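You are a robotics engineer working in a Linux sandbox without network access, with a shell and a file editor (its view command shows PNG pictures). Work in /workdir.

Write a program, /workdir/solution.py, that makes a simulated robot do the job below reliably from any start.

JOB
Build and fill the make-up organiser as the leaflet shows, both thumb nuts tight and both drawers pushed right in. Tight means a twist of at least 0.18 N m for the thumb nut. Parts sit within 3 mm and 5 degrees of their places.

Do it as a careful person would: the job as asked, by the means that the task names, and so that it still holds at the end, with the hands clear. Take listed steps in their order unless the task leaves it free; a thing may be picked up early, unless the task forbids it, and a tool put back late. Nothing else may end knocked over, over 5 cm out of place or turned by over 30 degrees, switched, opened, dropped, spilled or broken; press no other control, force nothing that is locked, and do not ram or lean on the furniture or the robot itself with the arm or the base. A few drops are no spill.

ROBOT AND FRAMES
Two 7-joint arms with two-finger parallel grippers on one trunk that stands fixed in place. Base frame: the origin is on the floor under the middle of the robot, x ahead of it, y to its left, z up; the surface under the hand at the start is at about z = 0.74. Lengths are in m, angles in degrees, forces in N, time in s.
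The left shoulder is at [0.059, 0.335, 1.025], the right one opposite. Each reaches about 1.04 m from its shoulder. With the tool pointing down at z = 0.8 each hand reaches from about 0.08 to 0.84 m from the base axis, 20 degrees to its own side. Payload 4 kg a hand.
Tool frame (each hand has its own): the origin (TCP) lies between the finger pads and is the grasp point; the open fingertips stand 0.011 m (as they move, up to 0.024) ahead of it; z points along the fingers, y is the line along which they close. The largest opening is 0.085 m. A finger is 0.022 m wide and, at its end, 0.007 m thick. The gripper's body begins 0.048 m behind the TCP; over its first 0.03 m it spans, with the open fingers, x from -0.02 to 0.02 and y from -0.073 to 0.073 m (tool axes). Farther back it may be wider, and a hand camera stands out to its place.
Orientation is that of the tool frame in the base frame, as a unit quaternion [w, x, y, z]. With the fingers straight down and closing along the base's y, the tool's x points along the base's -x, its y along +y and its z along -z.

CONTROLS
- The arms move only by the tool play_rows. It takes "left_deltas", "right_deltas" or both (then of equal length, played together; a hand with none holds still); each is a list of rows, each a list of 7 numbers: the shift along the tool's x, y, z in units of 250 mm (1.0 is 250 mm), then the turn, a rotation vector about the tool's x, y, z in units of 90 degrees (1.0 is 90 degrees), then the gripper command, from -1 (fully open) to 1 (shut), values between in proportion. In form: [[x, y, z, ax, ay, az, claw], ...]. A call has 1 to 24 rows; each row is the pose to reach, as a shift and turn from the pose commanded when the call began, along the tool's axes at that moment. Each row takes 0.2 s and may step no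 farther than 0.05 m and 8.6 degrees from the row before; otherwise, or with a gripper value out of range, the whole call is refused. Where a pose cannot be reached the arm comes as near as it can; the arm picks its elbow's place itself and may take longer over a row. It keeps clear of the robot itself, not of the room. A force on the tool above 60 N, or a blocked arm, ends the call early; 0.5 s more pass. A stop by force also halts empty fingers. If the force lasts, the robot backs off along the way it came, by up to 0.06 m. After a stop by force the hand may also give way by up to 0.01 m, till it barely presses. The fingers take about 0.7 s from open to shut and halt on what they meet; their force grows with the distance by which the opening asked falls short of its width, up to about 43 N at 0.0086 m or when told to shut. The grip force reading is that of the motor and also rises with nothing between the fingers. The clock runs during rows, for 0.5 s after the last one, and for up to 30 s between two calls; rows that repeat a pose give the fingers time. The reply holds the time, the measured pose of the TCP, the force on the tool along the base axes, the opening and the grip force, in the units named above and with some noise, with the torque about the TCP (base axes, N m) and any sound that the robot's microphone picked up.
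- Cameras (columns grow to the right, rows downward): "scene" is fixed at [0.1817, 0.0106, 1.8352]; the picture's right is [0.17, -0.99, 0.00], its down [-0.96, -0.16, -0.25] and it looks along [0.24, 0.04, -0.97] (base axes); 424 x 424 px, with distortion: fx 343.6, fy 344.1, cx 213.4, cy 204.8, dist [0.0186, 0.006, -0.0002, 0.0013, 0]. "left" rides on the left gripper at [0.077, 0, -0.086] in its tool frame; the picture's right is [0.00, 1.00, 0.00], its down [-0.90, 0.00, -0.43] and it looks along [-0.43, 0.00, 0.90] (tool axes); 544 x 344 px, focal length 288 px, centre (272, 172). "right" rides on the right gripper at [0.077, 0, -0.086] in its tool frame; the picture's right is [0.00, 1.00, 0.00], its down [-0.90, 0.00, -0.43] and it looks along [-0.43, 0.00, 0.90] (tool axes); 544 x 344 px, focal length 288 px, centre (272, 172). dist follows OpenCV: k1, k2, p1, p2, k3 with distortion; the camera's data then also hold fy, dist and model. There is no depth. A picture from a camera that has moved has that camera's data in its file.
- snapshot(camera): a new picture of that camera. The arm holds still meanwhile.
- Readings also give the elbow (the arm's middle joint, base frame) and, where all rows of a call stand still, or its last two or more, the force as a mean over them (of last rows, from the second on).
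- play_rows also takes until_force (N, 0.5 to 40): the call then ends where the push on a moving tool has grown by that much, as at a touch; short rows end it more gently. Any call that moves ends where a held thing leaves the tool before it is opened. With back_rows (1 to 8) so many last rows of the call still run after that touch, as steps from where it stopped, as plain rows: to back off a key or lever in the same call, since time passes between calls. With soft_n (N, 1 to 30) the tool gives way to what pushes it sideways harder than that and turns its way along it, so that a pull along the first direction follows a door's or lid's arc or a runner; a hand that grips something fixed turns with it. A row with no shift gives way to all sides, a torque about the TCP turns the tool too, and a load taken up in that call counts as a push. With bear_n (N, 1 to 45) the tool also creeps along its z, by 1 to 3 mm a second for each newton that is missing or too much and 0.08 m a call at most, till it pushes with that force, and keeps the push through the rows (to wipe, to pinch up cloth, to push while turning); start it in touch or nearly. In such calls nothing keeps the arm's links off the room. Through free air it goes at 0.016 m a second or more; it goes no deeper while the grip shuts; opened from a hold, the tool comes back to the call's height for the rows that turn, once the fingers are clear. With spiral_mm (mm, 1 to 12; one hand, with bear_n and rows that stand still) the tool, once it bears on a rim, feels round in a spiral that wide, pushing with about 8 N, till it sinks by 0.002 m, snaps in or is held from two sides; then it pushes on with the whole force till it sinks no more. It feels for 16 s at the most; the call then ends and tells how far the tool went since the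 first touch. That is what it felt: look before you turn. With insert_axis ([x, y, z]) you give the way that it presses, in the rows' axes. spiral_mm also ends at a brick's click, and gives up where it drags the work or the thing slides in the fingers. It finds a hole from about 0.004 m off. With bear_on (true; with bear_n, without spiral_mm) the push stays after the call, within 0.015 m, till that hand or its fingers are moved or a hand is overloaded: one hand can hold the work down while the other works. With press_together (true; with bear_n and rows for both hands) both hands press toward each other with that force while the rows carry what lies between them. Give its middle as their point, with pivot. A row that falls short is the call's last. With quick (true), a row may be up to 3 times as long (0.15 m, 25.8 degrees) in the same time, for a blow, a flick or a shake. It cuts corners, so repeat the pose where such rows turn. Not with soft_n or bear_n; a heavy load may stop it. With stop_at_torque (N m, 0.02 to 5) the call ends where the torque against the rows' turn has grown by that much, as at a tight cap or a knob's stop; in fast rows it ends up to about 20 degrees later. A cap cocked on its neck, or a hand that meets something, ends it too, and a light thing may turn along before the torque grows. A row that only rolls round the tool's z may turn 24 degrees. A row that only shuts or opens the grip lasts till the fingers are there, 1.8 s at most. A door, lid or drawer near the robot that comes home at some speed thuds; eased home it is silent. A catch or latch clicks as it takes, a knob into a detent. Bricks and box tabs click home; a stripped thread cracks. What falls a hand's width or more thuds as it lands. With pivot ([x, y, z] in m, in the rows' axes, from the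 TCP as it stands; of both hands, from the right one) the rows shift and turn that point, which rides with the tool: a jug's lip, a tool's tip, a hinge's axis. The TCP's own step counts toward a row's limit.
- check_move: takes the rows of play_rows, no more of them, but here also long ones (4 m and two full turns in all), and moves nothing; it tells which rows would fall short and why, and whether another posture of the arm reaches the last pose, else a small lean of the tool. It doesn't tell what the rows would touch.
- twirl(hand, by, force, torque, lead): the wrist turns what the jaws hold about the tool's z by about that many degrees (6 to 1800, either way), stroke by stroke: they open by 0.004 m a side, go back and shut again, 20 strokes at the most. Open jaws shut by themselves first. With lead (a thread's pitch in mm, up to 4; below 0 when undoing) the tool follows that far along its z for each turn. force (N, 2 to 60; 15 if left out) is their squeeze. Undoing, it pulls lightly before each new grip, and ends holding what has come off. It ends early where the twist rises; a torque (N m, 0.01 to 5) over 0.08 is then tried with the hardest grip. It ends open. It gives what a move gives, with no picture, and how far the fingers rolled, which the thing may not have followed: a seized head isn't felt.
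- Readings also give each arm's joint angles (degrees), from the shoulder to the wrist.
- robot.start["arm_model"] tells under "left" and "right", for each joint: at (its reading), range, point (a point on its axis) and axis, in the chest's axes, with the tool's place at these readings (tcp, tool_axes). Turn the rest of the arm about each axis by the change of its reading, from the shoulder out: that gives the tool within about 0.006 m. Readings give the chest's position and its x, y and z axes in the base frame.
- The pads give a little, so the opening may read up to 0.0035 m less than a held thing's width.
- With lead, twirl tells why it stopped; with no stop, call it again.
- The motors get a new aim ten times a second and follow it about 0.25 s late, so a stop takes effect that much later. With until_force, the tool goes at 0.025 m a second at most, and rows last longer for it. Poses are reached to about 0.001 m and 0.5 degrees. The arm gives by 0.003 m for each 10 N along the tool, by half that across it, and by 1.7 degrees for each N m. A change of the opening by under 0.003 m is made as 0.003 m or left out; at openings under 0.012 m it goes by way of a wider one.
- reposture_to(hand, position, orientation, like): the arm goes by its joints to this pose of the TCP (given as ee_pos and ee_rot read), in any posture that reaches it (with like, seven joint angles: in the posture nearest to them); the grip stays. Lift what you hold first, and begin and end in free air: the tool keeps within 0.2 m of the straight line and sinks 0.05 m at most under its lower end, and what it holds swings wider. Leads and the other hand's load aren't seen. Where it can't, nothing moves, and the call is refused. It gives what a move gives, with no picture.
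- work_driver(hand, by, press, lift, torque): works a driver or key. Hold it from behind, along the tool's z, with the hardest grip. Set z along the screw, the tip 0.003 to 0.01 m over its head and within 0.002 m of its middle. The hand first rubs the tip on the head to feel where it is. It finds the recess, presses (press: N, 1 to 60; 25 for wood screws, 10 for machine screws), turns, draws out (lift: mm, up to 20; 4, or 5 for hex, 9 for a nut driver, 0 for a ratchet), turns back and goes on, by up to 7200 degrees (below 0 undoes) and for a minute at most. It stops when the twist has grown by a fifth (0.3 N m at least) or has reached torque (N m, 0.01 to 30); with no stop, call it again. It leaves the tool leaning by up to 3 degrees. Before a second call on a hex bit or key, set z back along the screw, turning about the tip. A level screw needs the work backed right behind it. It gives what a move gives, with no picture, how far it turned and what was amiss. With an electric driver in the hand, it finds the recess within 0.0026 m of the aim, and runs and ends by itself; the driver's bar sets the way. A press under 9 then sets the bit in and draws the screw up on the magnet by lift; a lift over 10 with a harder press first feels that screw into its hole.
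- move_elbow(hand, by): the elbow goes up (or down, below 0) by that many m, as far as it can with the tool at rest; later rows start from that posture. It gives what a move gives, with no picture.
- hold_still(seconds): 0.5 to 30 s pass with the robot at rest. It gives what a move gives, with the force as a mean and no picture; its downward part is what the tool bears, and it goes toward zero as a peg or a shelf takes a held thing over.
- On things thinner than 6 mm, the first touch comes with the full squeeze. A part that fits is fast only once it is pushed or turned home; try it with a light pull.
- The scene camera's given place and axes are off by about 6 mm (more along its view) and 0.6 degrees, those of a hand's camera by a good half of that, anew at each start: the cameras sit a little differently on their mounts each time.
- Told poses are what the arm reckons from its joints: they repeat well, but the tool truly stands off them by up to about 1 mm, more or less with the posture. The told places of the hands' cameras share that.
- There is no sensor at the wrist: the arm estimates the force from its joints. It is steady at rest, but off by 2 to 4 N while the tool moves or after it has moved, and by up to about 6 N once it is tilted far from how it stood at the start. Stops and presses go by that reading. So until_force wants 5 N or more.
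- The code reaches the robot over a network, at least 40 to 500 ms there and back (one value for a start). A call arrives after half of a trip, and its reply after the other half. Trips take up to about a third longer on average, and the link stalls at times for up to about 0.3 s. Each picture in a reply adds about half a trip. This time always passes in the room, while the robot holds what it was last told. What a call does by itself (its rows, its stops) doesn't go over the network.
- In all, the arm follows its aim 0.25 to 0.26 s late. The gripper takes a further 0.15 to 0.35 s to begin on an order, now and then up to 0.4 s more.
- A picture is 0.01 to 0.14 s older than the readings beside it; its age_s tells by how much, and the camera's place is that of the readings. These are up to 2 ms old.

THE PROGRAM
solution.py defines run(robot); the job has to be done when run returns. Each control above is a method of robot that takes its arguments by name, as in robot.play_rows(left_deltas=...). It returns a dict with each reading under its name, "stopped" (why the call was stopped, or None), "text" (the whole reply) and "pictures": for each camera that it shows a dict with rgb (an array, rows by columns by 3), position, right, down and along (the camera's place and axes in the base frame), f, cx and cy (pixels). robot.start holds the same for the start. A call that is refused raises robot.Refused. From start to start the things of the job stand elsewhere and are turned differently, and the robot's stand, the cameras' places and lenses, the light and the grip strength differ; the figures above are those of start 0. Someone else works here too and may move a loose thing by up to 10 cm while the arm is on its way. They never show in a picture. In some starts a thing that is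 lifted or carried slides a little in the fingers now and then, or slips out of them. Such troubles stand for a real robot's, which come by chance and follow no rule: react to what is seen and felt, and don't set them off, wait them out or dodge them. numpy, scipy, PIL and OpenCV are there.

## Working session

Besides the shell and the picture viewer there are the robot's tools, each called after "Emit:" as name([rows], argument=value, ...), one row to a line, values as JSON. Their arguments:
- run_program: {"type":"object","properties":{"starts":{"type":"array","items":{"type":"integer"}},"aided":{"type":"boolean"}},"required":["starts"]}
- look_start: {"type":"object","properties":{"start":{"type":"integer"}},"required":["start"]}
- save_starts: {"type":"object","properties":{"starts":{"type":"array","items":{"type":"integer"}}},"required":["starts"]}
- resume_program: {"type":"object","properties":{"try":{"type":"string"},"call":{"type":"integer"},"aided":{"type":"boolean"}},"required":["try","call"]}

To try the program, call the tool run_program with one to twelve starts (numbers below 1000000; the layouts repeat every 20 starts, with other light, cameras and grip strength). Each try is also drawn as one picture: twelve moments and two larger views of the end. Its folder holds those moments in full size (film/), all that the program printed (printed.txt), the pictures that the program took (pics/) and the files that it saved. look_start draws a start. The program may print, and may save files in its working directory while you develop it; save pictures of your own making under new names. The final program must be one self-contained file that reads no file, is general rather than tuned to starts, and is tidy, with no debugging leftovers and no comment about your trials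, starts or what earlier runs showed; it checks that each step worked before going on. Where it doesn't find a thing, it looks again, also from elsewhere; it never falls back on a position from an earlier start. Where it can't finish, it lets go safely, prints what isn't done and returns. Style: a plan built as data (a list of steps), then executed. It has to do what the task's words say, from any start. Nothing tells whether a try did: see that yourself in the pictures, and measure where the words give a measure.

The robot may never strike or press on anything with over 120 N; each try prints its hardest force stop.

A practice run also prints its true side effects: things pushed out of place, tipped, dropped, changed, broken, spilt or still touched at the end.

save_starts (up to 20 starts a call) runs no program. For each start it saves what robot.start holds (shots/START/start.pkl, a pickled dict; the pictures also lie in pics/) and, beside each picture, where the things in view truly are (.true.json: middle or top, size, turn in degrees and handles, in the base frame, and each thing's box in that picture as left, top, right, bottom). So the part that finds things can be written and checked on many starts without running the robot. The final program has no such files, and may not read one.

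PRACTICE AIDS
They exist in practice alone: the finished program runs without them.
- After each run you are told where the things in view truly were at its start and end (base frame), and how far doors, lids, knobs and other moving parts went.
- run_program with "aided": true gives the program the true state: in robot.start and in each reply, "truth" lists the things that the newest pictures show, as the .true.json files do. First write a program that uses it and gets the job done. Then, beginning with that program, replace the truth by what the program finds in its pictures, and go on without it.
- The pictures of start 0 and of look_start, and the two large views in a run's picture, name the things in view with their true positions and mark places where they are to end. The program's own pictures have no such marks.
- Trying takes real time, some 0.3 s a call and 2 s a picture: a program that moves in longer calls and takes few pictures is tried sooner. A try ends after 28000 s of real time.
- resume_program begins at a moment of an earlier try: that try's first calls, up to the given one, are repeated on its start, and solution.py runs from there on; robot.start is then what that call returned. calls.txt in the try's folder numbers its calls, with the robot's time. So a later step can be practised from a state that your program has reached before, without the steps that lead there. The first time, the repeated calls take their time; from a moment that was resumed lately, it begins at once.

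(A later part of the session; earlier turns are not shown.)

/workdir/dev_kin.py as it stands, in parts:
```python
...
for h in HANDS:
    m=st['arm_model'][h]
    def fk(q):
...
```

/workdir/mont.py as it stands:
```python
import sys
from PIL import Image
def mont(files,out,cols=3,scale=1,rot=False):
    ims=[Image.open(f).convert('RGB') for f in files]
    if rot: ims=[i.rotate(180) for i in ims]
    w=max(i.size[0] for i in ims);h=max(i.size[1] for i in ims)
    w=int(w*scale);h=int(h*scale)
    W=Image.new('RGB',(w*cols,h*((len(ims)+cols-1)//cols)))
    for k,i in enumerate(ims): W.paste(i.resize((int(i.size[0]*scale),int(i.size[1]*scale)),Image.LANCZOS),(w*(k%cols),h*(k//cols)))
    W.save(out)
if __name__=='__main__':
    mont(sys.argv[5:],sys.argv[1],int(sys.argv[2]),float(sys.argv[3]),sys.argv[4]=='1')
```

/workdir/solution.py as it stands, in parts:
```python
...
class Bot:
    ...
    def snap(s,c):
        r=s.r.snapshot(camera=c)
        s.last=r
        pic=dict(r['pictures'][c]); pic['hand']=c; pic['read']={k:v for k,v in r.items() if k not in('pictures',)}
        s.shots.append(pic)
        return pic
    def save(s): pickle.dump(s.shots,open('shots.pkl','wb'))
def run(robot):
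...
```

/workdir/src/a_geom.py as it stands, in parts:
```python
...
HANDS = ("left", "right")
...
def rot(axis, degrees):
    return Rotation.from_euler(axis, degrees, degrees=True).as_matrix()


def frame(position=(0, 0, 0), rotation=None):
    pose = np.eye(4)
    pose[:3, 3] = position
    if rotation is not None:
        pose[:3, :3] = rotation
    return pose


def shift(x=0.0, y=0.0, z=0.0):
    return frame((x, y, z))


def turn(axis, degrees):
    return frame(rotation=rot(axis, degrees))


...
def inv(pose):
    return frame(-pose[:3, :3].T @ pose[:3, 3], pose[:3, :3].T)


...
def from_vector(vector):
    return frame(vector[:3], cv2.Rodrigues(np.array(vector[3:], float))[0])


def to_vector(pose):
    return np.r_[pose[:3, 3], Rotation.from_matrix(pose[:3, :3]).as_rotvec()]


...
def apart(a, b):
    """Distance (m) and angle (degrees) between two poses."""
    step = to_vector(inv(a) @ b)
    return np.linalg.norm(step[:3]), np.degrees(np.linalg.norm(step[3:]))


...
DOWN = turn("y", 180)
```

```bash
cd /workdir/src && cat > b_arm.py <<'E'


# ---------------------------------------------------------------- the arms

CAMERA_MOUNT = frame((0.077, 0.0, -0.086), rot("y", -25.5) @ rot("z", 90))
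OPENING = 0.085


class Kinematics:
    """An arm as shoulder, elbow and wrist: enough to tell what it reaches, and how."""

    def __init__(self, start, hand):
        model = start["arm_model"][hand]
        points = np.array(model["point"])
        self.sign = 1 if hand == "left" else -1
        self.shoulder = np.array(start["chest position"]) + [points[0, 0], points[0, 1], points[1, 2]]
        self.upper = np.linalg.norm(points[3] - points[1])
        self.fore = np.linalg.norm(points[5] - points[3])
        self.hand = np.linalg.norm(np.array(model["tcp"]) - points[5])

    def solve(self, pose):
        """Joint angles with the elbow up, and the room (degrees) left to the elbow's and wrist's stops."""
        reach = pose[:3, 3] - self.hand * pose[:3, 2] - self.shoulder
        cosine = (reach @ reach - self.upper ** 2 - self.fore ** 2) / (2 * self.upper * self.fore)
        elbow = np.arccos(np.clip(cosine, -1, 1))
        pan = np.degrees(np.arctan2(reach[1], reach[0]))
        lift = np.degrees(np.arctan2(np.hypot(reach[0], reach[1]), reach[2])
                          - np.arctan2(self.fore * np.sin(elbow), self.upper + self.fore * np.cos(elbow)))
        elbow = np.degrees(elbow)
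        wrist = (rot("z", pan) @ rot("y", lift + elbow)).T @ pose[:3, :3] @ rot("z", 180)
        roll = np.degrees(np.arctan2(wrist[1, 2], wrist[0, 2]))
        bend = np.degrees(np.arccos(np.clip(wrist[2, 2], -1, 1)))
        spin = np.degrees(np.arctan2(wrist[2, 1], -wrist[2, 0]))
        joints = np.array([-self.sign * pan, lift, 0, elbow, self.sign * roll, bend, self.sign * spin])
        room = min(elbow - 12 - 200 * max(cosine - 1, 0), 141 - elbow, 115 - bend, bend - 12, 110 - abs(roll))
        return joints, room
E
cat > ../exp_lib.py <<'E'

import pickle, time
def quat_R(q): return Rotation.from_quat([q[1],q[2],q[3],q[0]]).as_matrix()
def R_quat(R):
    q=Rotation.from_matrix(R).as_quat(); return [float(q[3]),float(q[0]),float(q[1]),float(q[2])]
def tool(p,yaw=0,pitch=0,roll=0): return frame(p,rot('z',yaw)@rot('y',-pitch)@rot('x',roll))@DOWN
class Bot:
    def __init__(s,robot):
        s.r=robot; s.last=robot.start
        s.kin={h:Kinematics(robot.start,h) for h in HANDS} if 'arm_model' in robot.start else None
        s.grip={'left':-1,'right':-1}
        s.shots=[]
    def pose(s,h): return frame(s.last[h+'_ee_pos'],quat_R(s.last[h+'_ee_rot']))
    def rows(s,h,poses,base=None,**kw):
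        base=s.pose(h) if base is None else base
        rows=[]
        for T in poses:
            v=to_vector(inv(base)@T); rows.append([float(x) for x in np.r_[v[:3]/.25,v[3:]/(np.pi/2),s.grip[h]]])
        s.last=s.r.play_rows(**{h+'_deltas':rows},**kw)
        if s.last['stopped']: print('STOP',s.last['stopped'])
        return s.last
    def move(s,h,T,step=0.045,ang=8,**kw):
        while True:
            T0=s.pose(h); v=to_vector(inv(T0)@T)
            n=max(1,int(np.ceil(max(np.linalg.norm(v[:3])/step,np.degrees(np.linalg.norm(v[3:]))/ang))))
            m=min(n,24)
            s.rows(h,[T0@from_vector(v*i/n) for i in range(1,m+1)],**kw)
            if m==n or s.last['stopped']: break
        d,a=apart(s.pose(h),T)
        if d>0.002 or a>1: print('SHORT',h,d,a,[l for l in s.last['text'].split('\n') if not l.startswith(('left_','right_','chest'))])
    def jump(s,h,T):
        q,room=s.kin[h].solve(T)
        t=s.last['clock']
        try:
            s.last=s.r.reposture_to(hand=h,position=[float(x) for x in T[:3,3]],orientation=R_quat(T[:3,:3]),like=[float(x) for x in q])
        except s.r.Refused as e:
            print('REFUSED',e,q.round(),room); return False
        print('jump',h,q.round(),s.last[h+'_joint angles'],'%.1fs'%(s.last['clock']-t),np.round(apart(s.pose(h),T),4))
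        return True
    def jaws(s,h,gap):
        s.grip[h]=float(np.clip(1-2*gap/OPENING,-1,1)); s.rows(h,[s.pose(h)])
    def eye(s,target,dist,yaw,pitch,roll=0):
        T=tool((0,0,0),yaw,pitch,roll); C=T@CAMERA_MOUNT
        T[:3,3]=np.array(target)-C[:3,2]*dist-C[:3,3]
        return T
    def snap(s,c,tag=''):
        r=s.r.snapshot(camera=c)
        pic=dict(r['pictures'][c]); pic['hand']=c; pic['tag']=tag; pic['truth']=r.get('truth')
        pic['read']={k:v for k,v in s.last.items() if k not in('pictures','truth')}
        s.shots.append(pic)
        return pic
    def show(s,h,tag=''):
        l=s.last; print(tag,l['clock'],l[h+'_ee_pos'],l[h+'_ee_rot'],'F',l[h+'_ft_force'],'M',l[h+'_wrist_torque'],'gap',l[h+'_finger_gap'],l[h+'_finger_force'],l[h+'_joint angles'])
    def save(s): pickle.dump(s.shots,open('shots.pkl','wb'))
E
cd ..; cat src/a_geom.py src/b_arm.py exp_lib.py > solution.py; cat >> solution.py <<'E'
def run(robot):
    b=Bot(robot); L='left';R='right'
    t0=time.time()
    try:
        b.jump(R,tool((0.35,-0.55,1.1),150))
        for yaw in (18,63,108,153,198,243,288):
            T=tool((0.50,0.152,0.90),yaw)
            if yaw==18: b.jump(L,tool((0.50,0.152,0.95),yaw))
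            b.move(L,T); b.show(L,'yaw%d'%yaw); b.snap(L,'spin')
        T=tool((0.47,0.14,0.86),198); b.move(L,T); b.snap(L,'step')
        for d in ((.0002,0,0),(.0002,0,0),(-.0004,0,0),(0,.0002,0),(0,.0002,0),(0,-.0004,0),(0,0,.0005)):
            b.move(L,shift(*d)@b.pose(L)); b.show(L,str(d)); p=b.snap(L,'step'); print(p['position'],p['along'],p['right'])
        b.move(L,tool((0.50,0.152,0.81),198)); b.snap(L,'jaw')
        for g in (0.06,0.04,0.02,0.005):
            b.jaws(L,g); b.show(L,str(g)); b.snap(L,'jaw')
        b.jaws(L,0.03)
        b.move(L,tool((0.50,0.2,0.95),180))
        b.move(L,tool((0.553,0.392,0.90),178)); b.snap(L,'prewall'); b.show(L)
        b.move(L,tool((0.553,0.392,0.85),178)); b.snap(L,'prewall')
        b.move(L,tool((0.553,0.392,0.831),178),step=0.01); b.snap(L,'prewall'); b.show(L)
        b.jaws(L,0); b.show(L,'grip'); b.snap(L,'held')
        b.move(L,tool((0.553,0.392,0.92),178),step=0.02); b.show(L,'up'); b.snap(L,'held')
        b.move(L,tool((0.50,0.1,0.98),180)); b.snap(L,'held')
        b.jump(R,tool((0.45,-0.3,1.1),90,30))
        for tg,pitch,dist in (((0.47,0.1,0.93),55,0.2),((0.47,0.1,0.93),64.5,0.17),((0.44,0.1,0.92),64.5,0.16)):
            b.move(R,b.eye(tg,dist+0.01,90,pitch)); b.snap(R,'wallside'); b.show(R)
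        b.move(R,tool((0.45,-0.3,1.1),90,30))
        b.move(L,tool((0.50,0.45,1.05),180))
        for tg,pitch,dist in (((0.40,-0.127,0.82),35,0.30),((0.30,-0.127,0.79),25,0.2),((0.5,-0.127,0.79),25,0.2)):
            b.move(R,b.eye(tg,dist,84,pitch)); b.snap(R,'panel'); b.show(R)
    finally:
        b.save(); print('real',time.time()-t0)
E
```

```text
(no output)
```

Emit:
run_program(starts=[0], aided=true)

```text
start 0: the program ran to its end; ended at 96 s after 71 calls; force stops 0; side effects: tidy wall is still touched; picture: runs/004_start0/film.png
truly, at the start (base frame, m): organiser base middle [0.516, 0.152, 0.777], turned -72.0 degrees; stepped wall panel middle [0.53, 0.519, 0.789], turned -92.0 degrees; stepped wall panel middle [0.528, 0.477, 0.789], turned -92.0 degrees; stepped wall panel middle [0.526, 0.435, 0.789], turned -92.0 degrees; stepped wall panel middle [0.525, 0.393, 0.789], turned -92.0 degrees; slotted divider middle [0.401, -0.083, 0.785], turned 174.0 degrees; mirror panel middle [0.397, -0.127, 0.837], turned 174.0 degrees; deck board middle [0.322, 0.13, 0.753], turned -89.0 degrees; small drawer middle [0.305, 0.366, 0.759], turned -179.0 degrees; brush cup middle [0.581, -0.343, 0.789], turned 154.0 degrees; small drawer middle [0.341, 0.492, 0.759], turned -13.0 degrees; brush cup middle [0.682, -0.169, 0.789], turned 88.0 degrees; lipstick middle [0.442, -0.344, 0.781], turned -57.0 degrees; lipstick middle [0.415, -0.219, 0.781], turned -77.0 degrees; lipstick middle [0.485, -0.287, 0.781], turned -112.0 degrees; thumb nut middle [0.292, -0.223, 0.746], turned -7.0 degrees
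truly, at the end (base frame, m): organiser base middle [0.516, 0.152, 0.777], turned -72.0 degrees; stepped wall panel middle [0.53, 0.519, 0.789], turned -92.0 degrees; stepped wall panel middle [0.528, 0.477, 0.789], turned -92.0 degrees; stepped wall panel middle [0.526, 0.435, 0.789], turned -92.0 degrees; stepped wall panel middle [0.472, 0.45, 1.009], turned -90.0 degrees; slotted divider middle [0.401, -0.083, 0.785], turned 174.0 degrees; mirror panel middle [0.397, -0.127, 0.837], turned 174.0 degrees; deck board middle [0.322, 0.13, 0.753], turned -89.0 degrees; small drawer middle [0.305, 0.366, 0.759], turned -179.0 degrees; small drawer middle [0.341, 0.492, 0.759], turned -13.0 degrees; brush cup middle [0.682, -0.169, 0.789], turned 88.0 degrees; lipstick middle [0.442, -0.344, 0.781], turned -57.0 degrees; lipstick middle [0.415, -0.219, 0.781], turned -77.0 degrees; lipstick middle [0.485, -0.287, 0.781], turned -112.0 degrees; thumb nut middle [0.292, -0.223, 0.746], turned -7.0 degrees; thumb nut middle [0.35, -0.268, 0.746], turned -3.0 degrees
 0.1517, 0.8096] [0.001, 0.988, 0.157, -0.002] F [0.8, -0.6, 0.7] M [0.2, 0.03, 0.13] gap 0.0403 0.0 [46.1, 43.3, 38.4, 100.1, -34.5, 49.1, -9.9]
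0.02 52.4 [0.4997, 0.1517, 0.8096] [0.001, 0.988, 0.157, -0.002] F [0.7, -0.7, 0.8] M [0.21, 0.01, 0.14] gap 0.0205 0.1 [46.1, 43.3, 38.4, 100.1, -34.5, 49.1, -9.9]
0.005 54.4 [0.4998, 0.1517, 0.8096] [0.001, 0.988, 0.157, -0.001] F [0.9, -0.5, 0.7] M [0.19, 0.04, 0.14] gap 0.005 0.1 [46.1, 43.3, 38.4, 100.1, -34.5, 49.1, -9.9]
 60.1 [0.5536, 0.3923, 0.8993] [0.001, 1.0, -0.018, 0.0] F [1.0, 0.8, 0.6] M [0.19, 0.18, -0.04] gap 0.0297 0.1 [16.2, 37.0, 38.6, 89.9, -25.2, 62.1, 30.8]
 63.8 [0.5532, 0.3927, 0.8309] [-0.001, 1.0, -0.018, 0.0] F [0.4, 0.2, 0.0] M [0.11, -0.08, -0.04] gap 0.0297 0.1 [14.7, 42.6, 35.9, 94.3, -29.6, 52.9, 34.3]
grip 66.0 [0.5529, 0.3919, 0.831] [-0.001, 1.0, -0.014, 0.0] F [0.2, 0.0, 0.3] M [0.22, -0.03, -0.07] gap 0.005 39.9 [14.8, 42.5, 36.0, 94.4, -29.7, 52.9, 33.9]
up 68.5 [0.5528, 0.3917, 0.9201] [-0.001, 1.0, -0.018, 0.001] F [0.7, 0.7, -1.6] M [0.06, -0.03, 0.04] gap 0.005 39.3 [16.5, 35.2, 38.8, 88.4, -23.5, 64.5, 29.4]
jump right [-18.  14.   0.  88. -28.  88. -69.] [-18.9, 14.1, -1.2, 87.9, -28.2, 88.1, -68.8] 5.5s [0.0005 0.1621]
 79.6 [0.4688, 0.008, 0.9785] [-0.324, 0.628, -0.628, -0.327] F [1.2, 0.1, 0.0] M [0.0, 0.29, 0.09] gap 0.0851 0.0 [-1.0, 31.2, -17.8, 107.9, -65.3, 49.6, -55.0]
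 81.4 [0.4708, 0.0307, 0.9629] [-0.378, 0.599, -0.597, -0.377] F [0.1, 0.3, -0.2] M [0.13, 0.3, 0.07] gap 0.0851 0.0 [-4.7, 39.4, -22.9, 110.5, -77.6, 49.7, -38.1]
 83.1 [0.4388, 0.04, 0.9523] [0.38, -0.597, 0.599, 0.375] F [-0.5, 0.9, 1.4] M [0.02, 0.29, 0.15] gap 0.0851 0.0 [-4.2, 39.0, -24.9, 116.9, -84.6, 46.6, -30.3]
SHORT right 0.002513961017995361 0.626955644017182 ['clock: 86.5', "right joints allow a turn about the tool's z of: [110.0, -330.0]"]
 90.7 [0.3841, -0.2748, 0.9415] [0.224, -0.639, 0.709, 0.2] F [-1.2, 0.1, -0.3] M [0.08, 0.09, 0.03] gap 0.0851 0.1 [-23.7, 16.3, -2.2, 121.7, -39.3, 59.1, -48.7]
 92.9 [0.2951, -0.1745, 0.8718] [0.161, -0.651, 0.728, 0.143] F [0.2, 0.1, -0.5] M [0.15, 0.06, 0.16] gap 0.0851 0.0 [-4.4, 12.5, -12.6, 142.4, -50.4, 28.2, -58.5]
SHORT right 0.002086066146779987 0.36434359732923094 ['clock: 95.4', "right joints allow a turn about the tool's z of: [120.0, -340.0]"]
 95.4 [0.4957, -0.1737, 0.8703] [0.159, -0.655, 0.724, 0.146] F [-0.5, -1.0, 0.4] M [0.02, 0.06, 0.04] gap 0.0851 0.2 [0.0, 31.1, -4.8, 107.4, -33.8, 42.6, -74.3]
real 31.729686498641968
```

```bash
cd /workdir; cat runs/004*/printed.txt
```

```text
jump right [-37.   7.   0.  89.   0.  84.   7.] [-36.4, 7.1, 1.3, 88.9, -0.3, 84.1, 7.6] 8.0s [0.0004 0.2627]
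jump left [ 22.  27.   0.  89.   0.  64. 140.] [20.3, 27.5, -2.4, 88.6, 1.2, 64.1, 139.2] 2.7s [0.0007 0.3063]
yaw18 12.0 [0.4999, 0.1522, 0.8999] [0.002, -0.159, 0.987, 0.0] F [0.2, 0.4, -0.7] M [0.1, 0.04, 0.05] gap 0.0851 0.0 [20.1, 30.7, -2.8, 93.7, 1.9, 55.5, 138.2]
yaw63 14.6 [0.4996, 0.1526, 0.9001] [0.001, -0.522, 0.853, -0.002] F [0.4, -0.3, -0.5] M [0.15, 0.19, 0.11] gap 0.0851 0.1 [27.7, 30.5, 8.9, 94.2, -5.5, 55.6, 100.2]
yaw108 17.4 [0.5005, 0.1521, 0.8999] [0.003, 0.809, -0.588, -0.001] F [0.1, 0.7, 0.3] M [0.05, -0.12, 0.08] gap 0.0851 0.0 [35.6, 31.6, 21.2, 94.0, -13.3, 57.1, 62.1]
yaw153 20.2 [0.4995, 0.1512, 0.8994] [-0.001, 0.972, -0.235, 0.0] F [0.3, 0.4, -0.7] M [0.15, 0.15, 0.16] gap 0.0851 0.0 [42.5, 32.9, 31.6, 94.5, -19.4, 58.2, 22.5]
yaw198 22.8 [0.5004, 0.1522, 0.9003] [0.001, 0.987, 0.159, 0.001] F [0.9, 0.3, 0.0] M [0.17, 0.16, -0.07] gap 0.0851 0.0 [49.4, 35.4, 43.7, 94.8, -27.4, 60.8, -15.7]
yaw243 25.6 [0.4997, 0.1517, 0.9002] [-0.001, 0.854, 0.52, 0.002] F [0.1, -0.2, -0.1] M [0.1, -0.02, 0.12] gap 0.0851 0.1 [55.9, 39.5, 55.7, 95.0, -35.2, 64.8, -53.4]
yaw288 28.2 [0.5007, 0.1527, 0.9] [-0.001, 0.586, 0.81, 0.001] F [0.1, 0.7, 1.0] M [-0.06, 0.04, 0.09] gap 0.0851 0.0 [60.2, 44.6, 66.6, 94.9, -43.1, 70.2, -92.0]
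(0.0002, 0, 0) 33.8 [0.4697, 0.1392, 0.8596] [0.0, 0.987, 0.158, -0.002] F [0.1, 0.5, -0.2] M [-0.09, -0.09, -0.02] gap 0.0851 0.1 [52.6, 36.8, 42.7, 102.0, -30.4, 53.6, -14.9]
[0.5427 0.1622 0.9455] [-0.4129 -0.1356 -0.9007] [ 3.113e-01 -9.503e-01  4.000e-04]
(0.0002, 0, 0) 35.4 [0.4697, 0.1392, 0.8596] [0.0, 0.987, 0.158, -0.002] F [0.1, 0.5, -0.1] M [-0.08, -0.1, -0.02] gap 0.0851 0.1 [52.6, 36.8, 42.7, 102.0, -30.4, 53.6, -14.9]
[0.5427 0.1622 0.9455] [-0.4129 -0.1355 -0.9007] [ 3.113e-01 -9.503e-01  3.000e-04]
(-0.0004, 0, 0) 37.1 [0.4697, 0.1392, 0.8596] [0.0, 0.987, 0.158, -0.002] F [-0.1, 0.5, -0.1] M [-0.08, -0.13, -0.01] gap 0.0851 0.1 [52.6, 36.8, 42.7, 102.0, -30.4, 53.6, -14.9]
[0.5427 0.1622 0.9455] [-0.4129 -0.1356 -0.9007] [ 3.113e-01 -9.503e-01  4.000e-04]
(0, 0.0002, 0) 38.7 [0.4697, 0.1392, 0.8596] [0.0, 0.987, 0.158, -0.002] F [-0.1, 0.4, -0.1] M [-0.08, -0.13, -0.01] gap 0.0851 0.2 [52.6, 36.8, 42.7, 102.0, -30.4, 53.6, -14.9]
[0.5427 0.1622 0.9455] [-0.4129 -0.1356 -0.9007] [ 3.113e-01 -9.503e-01  4.000e-04]
(0, 0.0002, 0) 40.3 [0.4697, 0.1392, 0.8596] [0.0, 0.987, 0.158, -0.002] F [0.0, 0.5, -0.2] M [-0.09, -0.1, -0.01] gap 0.0851 0.0 [52.6, 36.8, 42.7, 102.0, -30.4, 53.6, -14.9]
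[0.5427 0.1622 0.9455] [-0.4129 -0.1356 -0.9007] [ 3.113e-01 -9.504e-01  4.000e-04]
(0, -0.0004, 0) 42.0 [0.4697, 0.1392, 0.8596] [0.0, 0.987, 0.158, -0.002] F [0.0, 0.4, -0.2] M [-0.08, -0.11, -0.02] gap 0.0851 0.1 [52.6, 36.8, 42.7, 102.0, -30.4, 53.6, -14.9]
[0.5427 0.1622 0.9455] [-0.4129 -0.1355 -0.9007] [ 3.113e-01 -9.503e-01  4.000e-04]
(0, 0, 0.0005) 43.6 [0.4699, 0.1394, 0.8606] [0.0, 0.988, 0.157, -0.002] F [0.0, 0.7, -0.2] M [-0.09, -0.12, -0.14] gap 0.0851 0.2 [52.6, 36.7, 42.8, 101.9, -30.3, 53.8, -15.0]
[0.5427 0.1623 0.9467] [-0.4128 -0.136  -0.9006] [ 3.114e-01 -9.502e-01  8.000e-04]
0.06 47.6 [0.4998, 0.1517, 0.8096] [0.001, 0.988, 0.157, -0.001] F [0.9, -0.6, 0.7] M [0.2, 0.04, 0.14] gap 0.0604 0.0 [46.1, 43.3, 38.4, 100.1, -34.5, 49.1, -9.9]
0.04 49.9 [0.4997, 0.1517, 0.8096] [0.001, 0.988, 0.157, -0.002] F [0.8, -0.6, 0.7] M [0.2, 0.03, 0.13] gap 0.0403 0.0 [46.1, 43.3, 38.4, 100.1, -34.5, 49.1, -9.9]
0.02 52.4 [0.4997, 0.1517, 0.8096] [0.001, 0.988, 0.157, -0.002] F [0.7, -0.7, 0.8] M [0.21, 0.01, 0.14] gap 0.0205 0.1 [46.1, 43.3, 38.4, 100.1, -34.5, 49.1, -9.9]
0.005 54.4 [0.4998, 0.1517, 0.8096] [0.001, 0.988, 0.157, -0.001] F [0.9, -0.5, 0.7] M [0.19, 0.04, 0.14] gap 0.005 0.1 [46.1, 43.3, 38.4, 100.1, -34.5, 49.1, -9.9]
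 60.1 [0.5536, 0.3923, 0.8993] [0.001, 1.0, -0.018, 0.0] F [1.0, 0.8, 0.6] M [0.19, 0.18, -0.04] gap 0.0297 0.1 [16.2, 37.0, 38.6, 89.9, -25.2, 62.1, 30.8]
 63.8 [0.5532, 0.3927, 0.8309] [-0.001, 1.0, -0.018, 0.0] F [0.4, 0.2, 0.0] M [0.11, -0.08, -0.04] gap 0.0297 0.1 [14.7, 42.6, 35.9, 94.3, -29.6, 52.9, 34.3]
grip 66.0 [0.5529, 0.3919, 0.831] [-0.001, 1.0, -0.014, 0.0] F [0.2, 0.0, 0.3] M [0.22, -0.03, -0.07] gap 0.005 39.9 [14.8, 42.5, 36.0, 94.4, -29.7, 52.9, 33.9]
up 68.5 [0.5528, 0.3917, 0.9201] [-0.001, 1.0, -0.018, 0.001] F [0.7, 0.7, -1.6] M [0.06, -0.03, 0.04] gap 0.005 39.3 [16.5, 35.2, 38.8, 88.4, -23.5, 64.5, 29.4]
jump right [-18.  14.   0.  88. -28.  88. -69.] [-18.9, 14.1, -1.2, 87.9, -28.2, 88.1, -68.8] 5.5s [0.0005 0.1621]
 79.6 [0.4688, 0.008, 0.9785] [-0.324, 0.628, -0.628, -0.327] F [1.2, 0.1, 0.0] M [0.0, 0.29, 0.09] gap 0.0851 0.0 [-1.0, 31.2, -17.8, 107.9, -65.3, 49.6, -55.0]
 81.4 [0.4708, 0.0307, 0.9629] [-0.378, 0.599, -0.597, -0.377] F [0.1, 0.3, -0.2] M [0.13, 0.3, 0.07] gap 0.0851 0.0 [-4.7, 39.4, -22.9, 110.5, -77.6, 49.7, -38.1]
 83.1 [0.4388, 0.04, 0.9523] [0.38, -0.597, 0.599, 0.375] F [-0.5, 0.9, 1.4] M [0.02, 0.29, 0.15] gap 0.0851 0.0 [-4.2, 39.0, -24.9, 116.9, -84.6, 46.6, -30.3]
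SHORT right 0.002513961017995361 0.626955644017182 ['clock: 86.5', "right joints allow a turn about the tool's z of: [110.0, -330.0]"]
 90.7 [0.3841, -0.2748, 0.9415] [0.224, -0.639, 0.709, 0.2] F [-1.2, 0.1, -0.3] M [0.08, 0.09, 0.03] gap 0.0851 0.1 [-23.7, 16.3, -2.2, 121.7, -39.3, 59.1, -48.7]
 92.9 [0.2951, -0.1745, 0.8718] [0.161, -0.651, 0.728, 0.143] F [0.2, 0.1, -0.5] M [0.15, 0.06, 0.16] gap 0.0851 0.0 [-4.4, 12.5, -12.6, 142.4, -50.4, 28.2, -58.5]
SHORT right 0.002086066146779987 0.36434359732923094 ['clock: 95.4', "right joints allow a turn about the tool's z of: [120.0, -340.0]"]
 95.4 [0.4957, -0.1737, 0.8703] [0.159, -0.655, 0.724, 0.146] F [-0.5, -1.0, 0.4] M [0.02, 0.06, 0.04] gap 0.0851 0.2 [0.0, 31.1, -4.8, 107.4, -33.8, 42.6, -74.3]
real 31.729686498641968
```

```bash
cd /workdir; cat > dump.py <<'E'
import sys,pickle,glob
from PIL import Image
from mont import mont
d=glob.glob(f'runs/{sys.argv[1]}*')[0]
S=pickle.load(open(d+'/shots.pkl','rb'))
idx=[int(a) for a in sys.argv[2].split(',')] if sys.argv[2][0].isdigit() else [i for i,s in enumerate(S) if s['tag'] in sys.argv[2].split(',')]
print([(i,S[i]['tag']) for i in idx])
for i in idx: Image.fromarray(S[i]['rgb']).save(f'tmp/e{i:02d}.png')
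mont([f'tmp/e{i:02d}.png' for i in idx],'tmp/m.png',int(sys.argv[3]) if len(sys.argv)>3 else 3,float(sys.argv[4]) if len(sys.argv)>4 else 1,True)
E
python3 dump.py 004 15,17,19,20,22,23,24,25,26,27,28,29,30,31
cat src/a_geom.py src/b_arm.py exp_lib.py > solution.py; cat >> solution.py <<'E'
def run(robot):
    b=Bot(robot); L='left';R='right'
    T=tool((0.50,0.152,0.86),180)
    b.jump(L,tool((0.50,0.152,0.95),180))
    b.move(L,T)
    T0=b.pose(L); C=[T0.copy()]
    def rep(tag):
        e=to_vector(b.pose(L)@inv(frame((0,0,0),T0[:3,:3]))); l=b.last
        c=to_vector(C[0]@inv(frame((0,0,0),T0[:3,:3])))
        print(tag,'cmd',np.round((c[:3]-T0[:3,3])*1000,1),np.round(np.degrees(c[3:]),2),'got',np.round((e[:3]-T0[:3,3])*1000,1),np.round(np.degrees(e[3:]),2),l['left_ft_force'],l['left_joint angles'])
    def go(poses):
        b.rows(L,poses,base=C[0]); C[0]=poses[-1]
    for ax in range(3):
        for sg in (1,-1):
            for k in range(8):
                d=np.zeros(3); d[ax]=sg*0.0002
                go([shift(*d)@C[0]]); rep('ramp%d'%ax)
    for sg in (1,-1):
        for k in range(6):
            go([C[0]@turn('z',sg*0.15)]); rep('yaw')
    for k in range(3):
        go([shift(0,0,.01)@T0]); rep('up'); go([T0]); rep('down')
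    for d in ((.01,0,0),(-.01,0,0),(0,.01,0),(0,-.01,0),(0,0,-.01)):
        go([shift(*d)@T0]); rep('out'); go([T0]); rep('back')
        go([T0]*10); rep('wait')
    for k in range(2):
        go([shift(0,0,.01)@T0]); go([shift(0,0,.01-.0005*i)@T0 for i in range(1,21)]); rep('slow')
E
```

```text
[(15, 'jaw'), (17, 'jaw'), (19, 'jaw'), (20, 'prewall'), (22, 'prewall'), (23, 'held'), (24, 'held'), (25, 'held'), (26, 'wallside'), (27, 'wallside'), (28, 'wallside'), (29, 'panel'), (30, 'panel'), (31, 'panel')]
```

View /workdir/tmp/m.png

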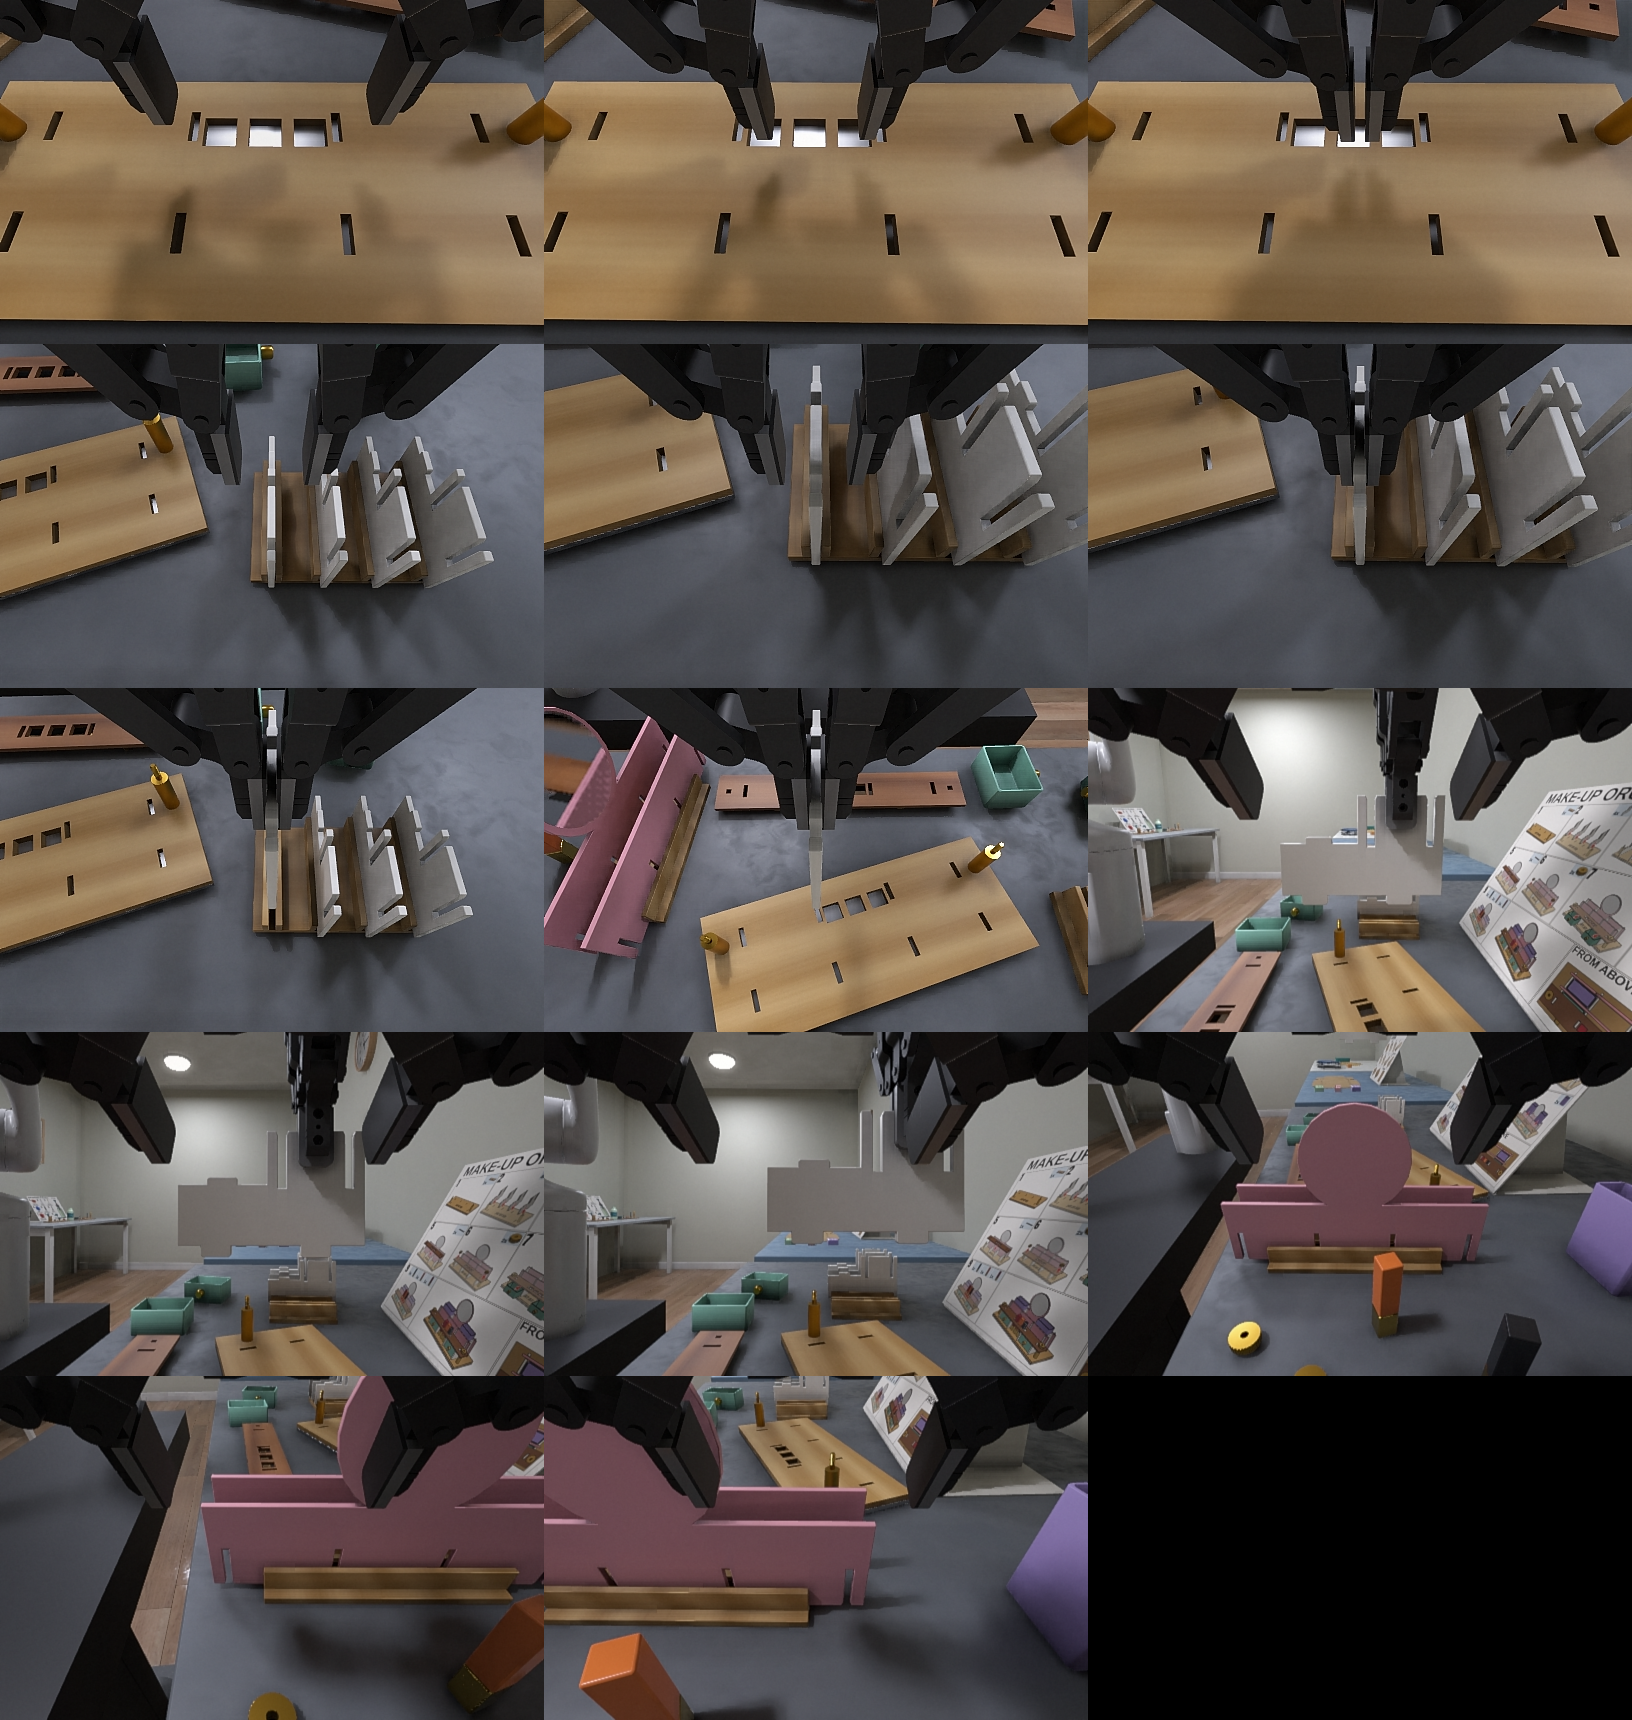

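Emit:
run_program(starts=[0])

```text
start 0: the program ran to its end; ended at 122 s after 87 calls; force stops 0; side effects: none; picture: runs/005_start0/film.png
truly, at the start (base frame, m): organiser base middle [0.516, 0.152, 0.777], turned -72.0 degrees; stepped wall panel middle [0.53, 0.519, 0.789], turned -92.0 degrees; stepped wall panel middle [0.528, 0.477, 0.789], turned -92.0 degrees; stepped wall panel middle [0.526, 0.435, 0.789], turned -92.0 degrees; stepped wall panel middle [0.525, 0.393, 0.789], turned -92.0 degrees; slotted divider middle [0.401, -0.083, 0.785], turned 174.0 degrees; mirror panel middle [0.397, -0.127, 0.837], turned 174.0 degrees; deck board middle [0.322, 0.13, 0.753], turned -89.0 degrees; small drawer middle [0.305, 0.366, 0.759], turned -179.0 degrees; brush cup middle [0.581, -0.343, 0.789], turned 154.0 degrees; small drawer middle [0.341, 0.492, 0.759], turned -13.0 degrees; brush cup middle [0.682, -0.169, 0.789], turned 88.0 degrees; lipstick middle [0.442, -0.344, 0.781], turned -57.0 degrees; lipstick middle [0.415, -0.219, 0.781], turned -77.0 degrees; lipstick middle [0.485, -0.287, 0.781], turned -112.0 degrees; thumb nut middle [0.292, -0.223, 0.746], turned -7.0 degrees
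truly, at the end (base frame, m): organiser base middle [0.516, 0.152, 0.777], turned -72.0 degrees; stepped wall panel middle [0.53, 0.519, 0.789], turned -92.0 degrees; stepped wall panel middle [0.528, 0.477, 0.789], turned -92.0 degrees; stepped wall panel middle [0.526, 0.435, 0.789], turned -92.0 degrees; stepped wall panel middle [0.525, 0.393, 0.789], turned -92.0 degrees; slotted divider middle [0.401, -0.083, 0.785], turned 174.0 degrees; mirror panel middle [0.397, -0.127, 0.837], turned 174.0 degrees; deck board middle [0.322, 0.13, 0.753], turned -89.0 degrees; small drawer middle [0.305, 0.366, 0.759], turned -179.0 degrees; brush cup middle [0.581, -0.343, 0.789], turned 154.0 degrees; brush cup middle [0.682, -0.169, 0.789], turned 88.0 degrees; lipstick middle [0.442, -0.344, 0.781], turned -57.0 degrees; lipstick middle [0.415, -0.219, 0.781], turned -77.0 degrees; lipstick middle [0.485, -0.287, 0.781], turned -112.0 degrees; thumb nut middle [0.292, -0.223, 0.746], turned -7.0 degrees; thumb nut middle [0.35, -0.268, 0.746], turned -3.0 degrees
.6, -0.2, 49.2, -21.6]
up cmd [ 0.  0. 10.] [0. 0. 0.] got [ 0.  -0.2 10.4] [ 0.   -0.11  0.  ] [0.7, 0.1, -0.5] [22.2, 32.9, 0.5, 96.1, -0.2, 50.6, -21.6]
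down cmd [0. 0. 0.] [0. 0. 0.] got [-0.5  0.  -0.1] [0. 0. 0.] [1.4, -0.6, 0.0] [22.2, 33.9, 0.5, 96.7, -0.2, 49.2, -21.6]
out cmd [10.  0.  0.] [0. 0. 0.] got [9.9 0.3 0.4] [ 0.   -0.11  0.  ] [1.2, -1.1, 0.5] [21.7, 34.8, 0.5, 94.8, -0.3, 50.2, -21.1]
back cmd [0. 0. 0.] [0. 0. 0.] got [0.2 0.  0.2] [ 0.   -0.11  0.  ] [0.9, -0.7, 0.4] [22.2, 33.9, 0.5, 96.7, -0.2, 49.2, -21.6]
wait cmd [0. 0. 0.] [0. 0. 0.] got [0.2 0.  0.1] [ 0.   -0.11  0.  ] [1.0, -0.6, 0.3] [22.1, 33.9, 0.5, 96.6, -0.2, 49.2, -21.6]
out cmd [-10.   0.   0.] [0. 0. 0.] got [-10.4   0.5   0.1] [ 0.   -0.11  0.  ] [-0.3, -0.7, 0.8] [22.6, 32.9, 0.5, 98.8, -0.2, 48.1, -22.1]
back cmd [0. 0. 0.] [0. 0. 0.] got [ 0.5 -0.1 -0.2] [0. 0. 0.] [0.0, -0.1, 0.4] [22.1, 34.0, 0.5, 96.6, -0.2, 49.2, -21.5]
wait cmd [0. 0. 0.] [0. 0. 0.] got [ 0.5  0.  -0.1] [ 0.   -0.11  0.  ] [-0.6, -0.1, 0.7] [22.1, 34.0, 0.5, 96.6, -0.2, 49.2, -21.6]
out cmd [ 0. 10.  0.] [0. 0. 0.] got [ 0.  10.1  0. ] [-0.11 -0.11 -0.  ] [-0.2, 0.0, 0.7] [21.0, 33.5, 0.4, 97.5, -0.2, 48.7, -20.4]
back cmd [0. 0. 0.] [0. 0. 0.] got [-0.5  0.2  0.2] [0.11 0.   0.  ] [0.9, -0.6, 0.7] [22.2, 33.9, 0.5, 96.7, -0.2, 49.2, -21.6]
wait cmd [0. 0. 0.] [0. 0. 0.] got [-0.3  0.2  0.3] [ 0.   -0.11  0.  ] [0.8, -0.7, 0.8] [22.1, 33.9, 0.5, 96.7, -0.2, 49.2, -21.6]
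out cmd [  0. -10.   0.] [0. 0. 0.] got [ 0.  -9.5  0.8] [ 0.   -0.11  0.  ] [0.6, 0.1, -0.7] [23.3, 34.3, 0.5, 95.9, -0.2, 49.6, -22.7]
back cmd [0. 0. 0.] [0. 0. 0.] got [-0.2 -0.5  0. ] [ 0.   -0.11  0.  ] [1.0, -1.2, -0.1] [22.2, 33.9, 0.4, 96.7, -0.2, 49.1, -21.6]
wait cmd [0. 0. 0.] [0. 0. 0.] got [ 0.  -0.4  0. ] [ 0.   -0.11  0.  ] [0.7, -1.4, -0.2] [22.2, 33.9, 0.5, 96.7, -0.2, 49.2, -21.6]
out cmd [  0.   0. -10.] [0. 0. 0.] got [  0.2   0.4 -10.2] [0. 0. 0.] [0.6, -0.6, 0.8] [22.1, 34.9, 0.5, 97.3, -0.2, 47.7, -21.5]
back cmd [0. 0. 0.] [0. 0. 0.] got [ 0.  -0.2  0.2] [ 0.   -0.11  0.  ] [0.8, 0.4, -0.2] [22.2, 33.9, 0.5, 96.7, -0.2, 49.1, -21.6]
wait cmd [0. 0. 0.] [0. 0. 0.] got [0.3 0.1 0. ] [ 0.   -0.11  0.  ] [0.7, 0.2, 0.0] [22.1, 33.9, 0.5, 96.7, -0.2, 49.1, -21.6]
slow cmd [0. 0. 0.] [0. 0. 0.] got [-0.2  0.  -0.5] [0. 0. 0.] [-0.1, -0.7, 1.3] [22.2, 33.9, 0.5, 96.8, -0.2, 49.1, -21.6]
slow cmd [0. 0. 0.] [0. 0. 0.] got [-0.4  0.1 -0.5] [0. 0. 0.] [0.0, 0.4, 1.7] [22.2, 33.9, 0.5, 96.8, -0.2, 49.1, -21.6]
```

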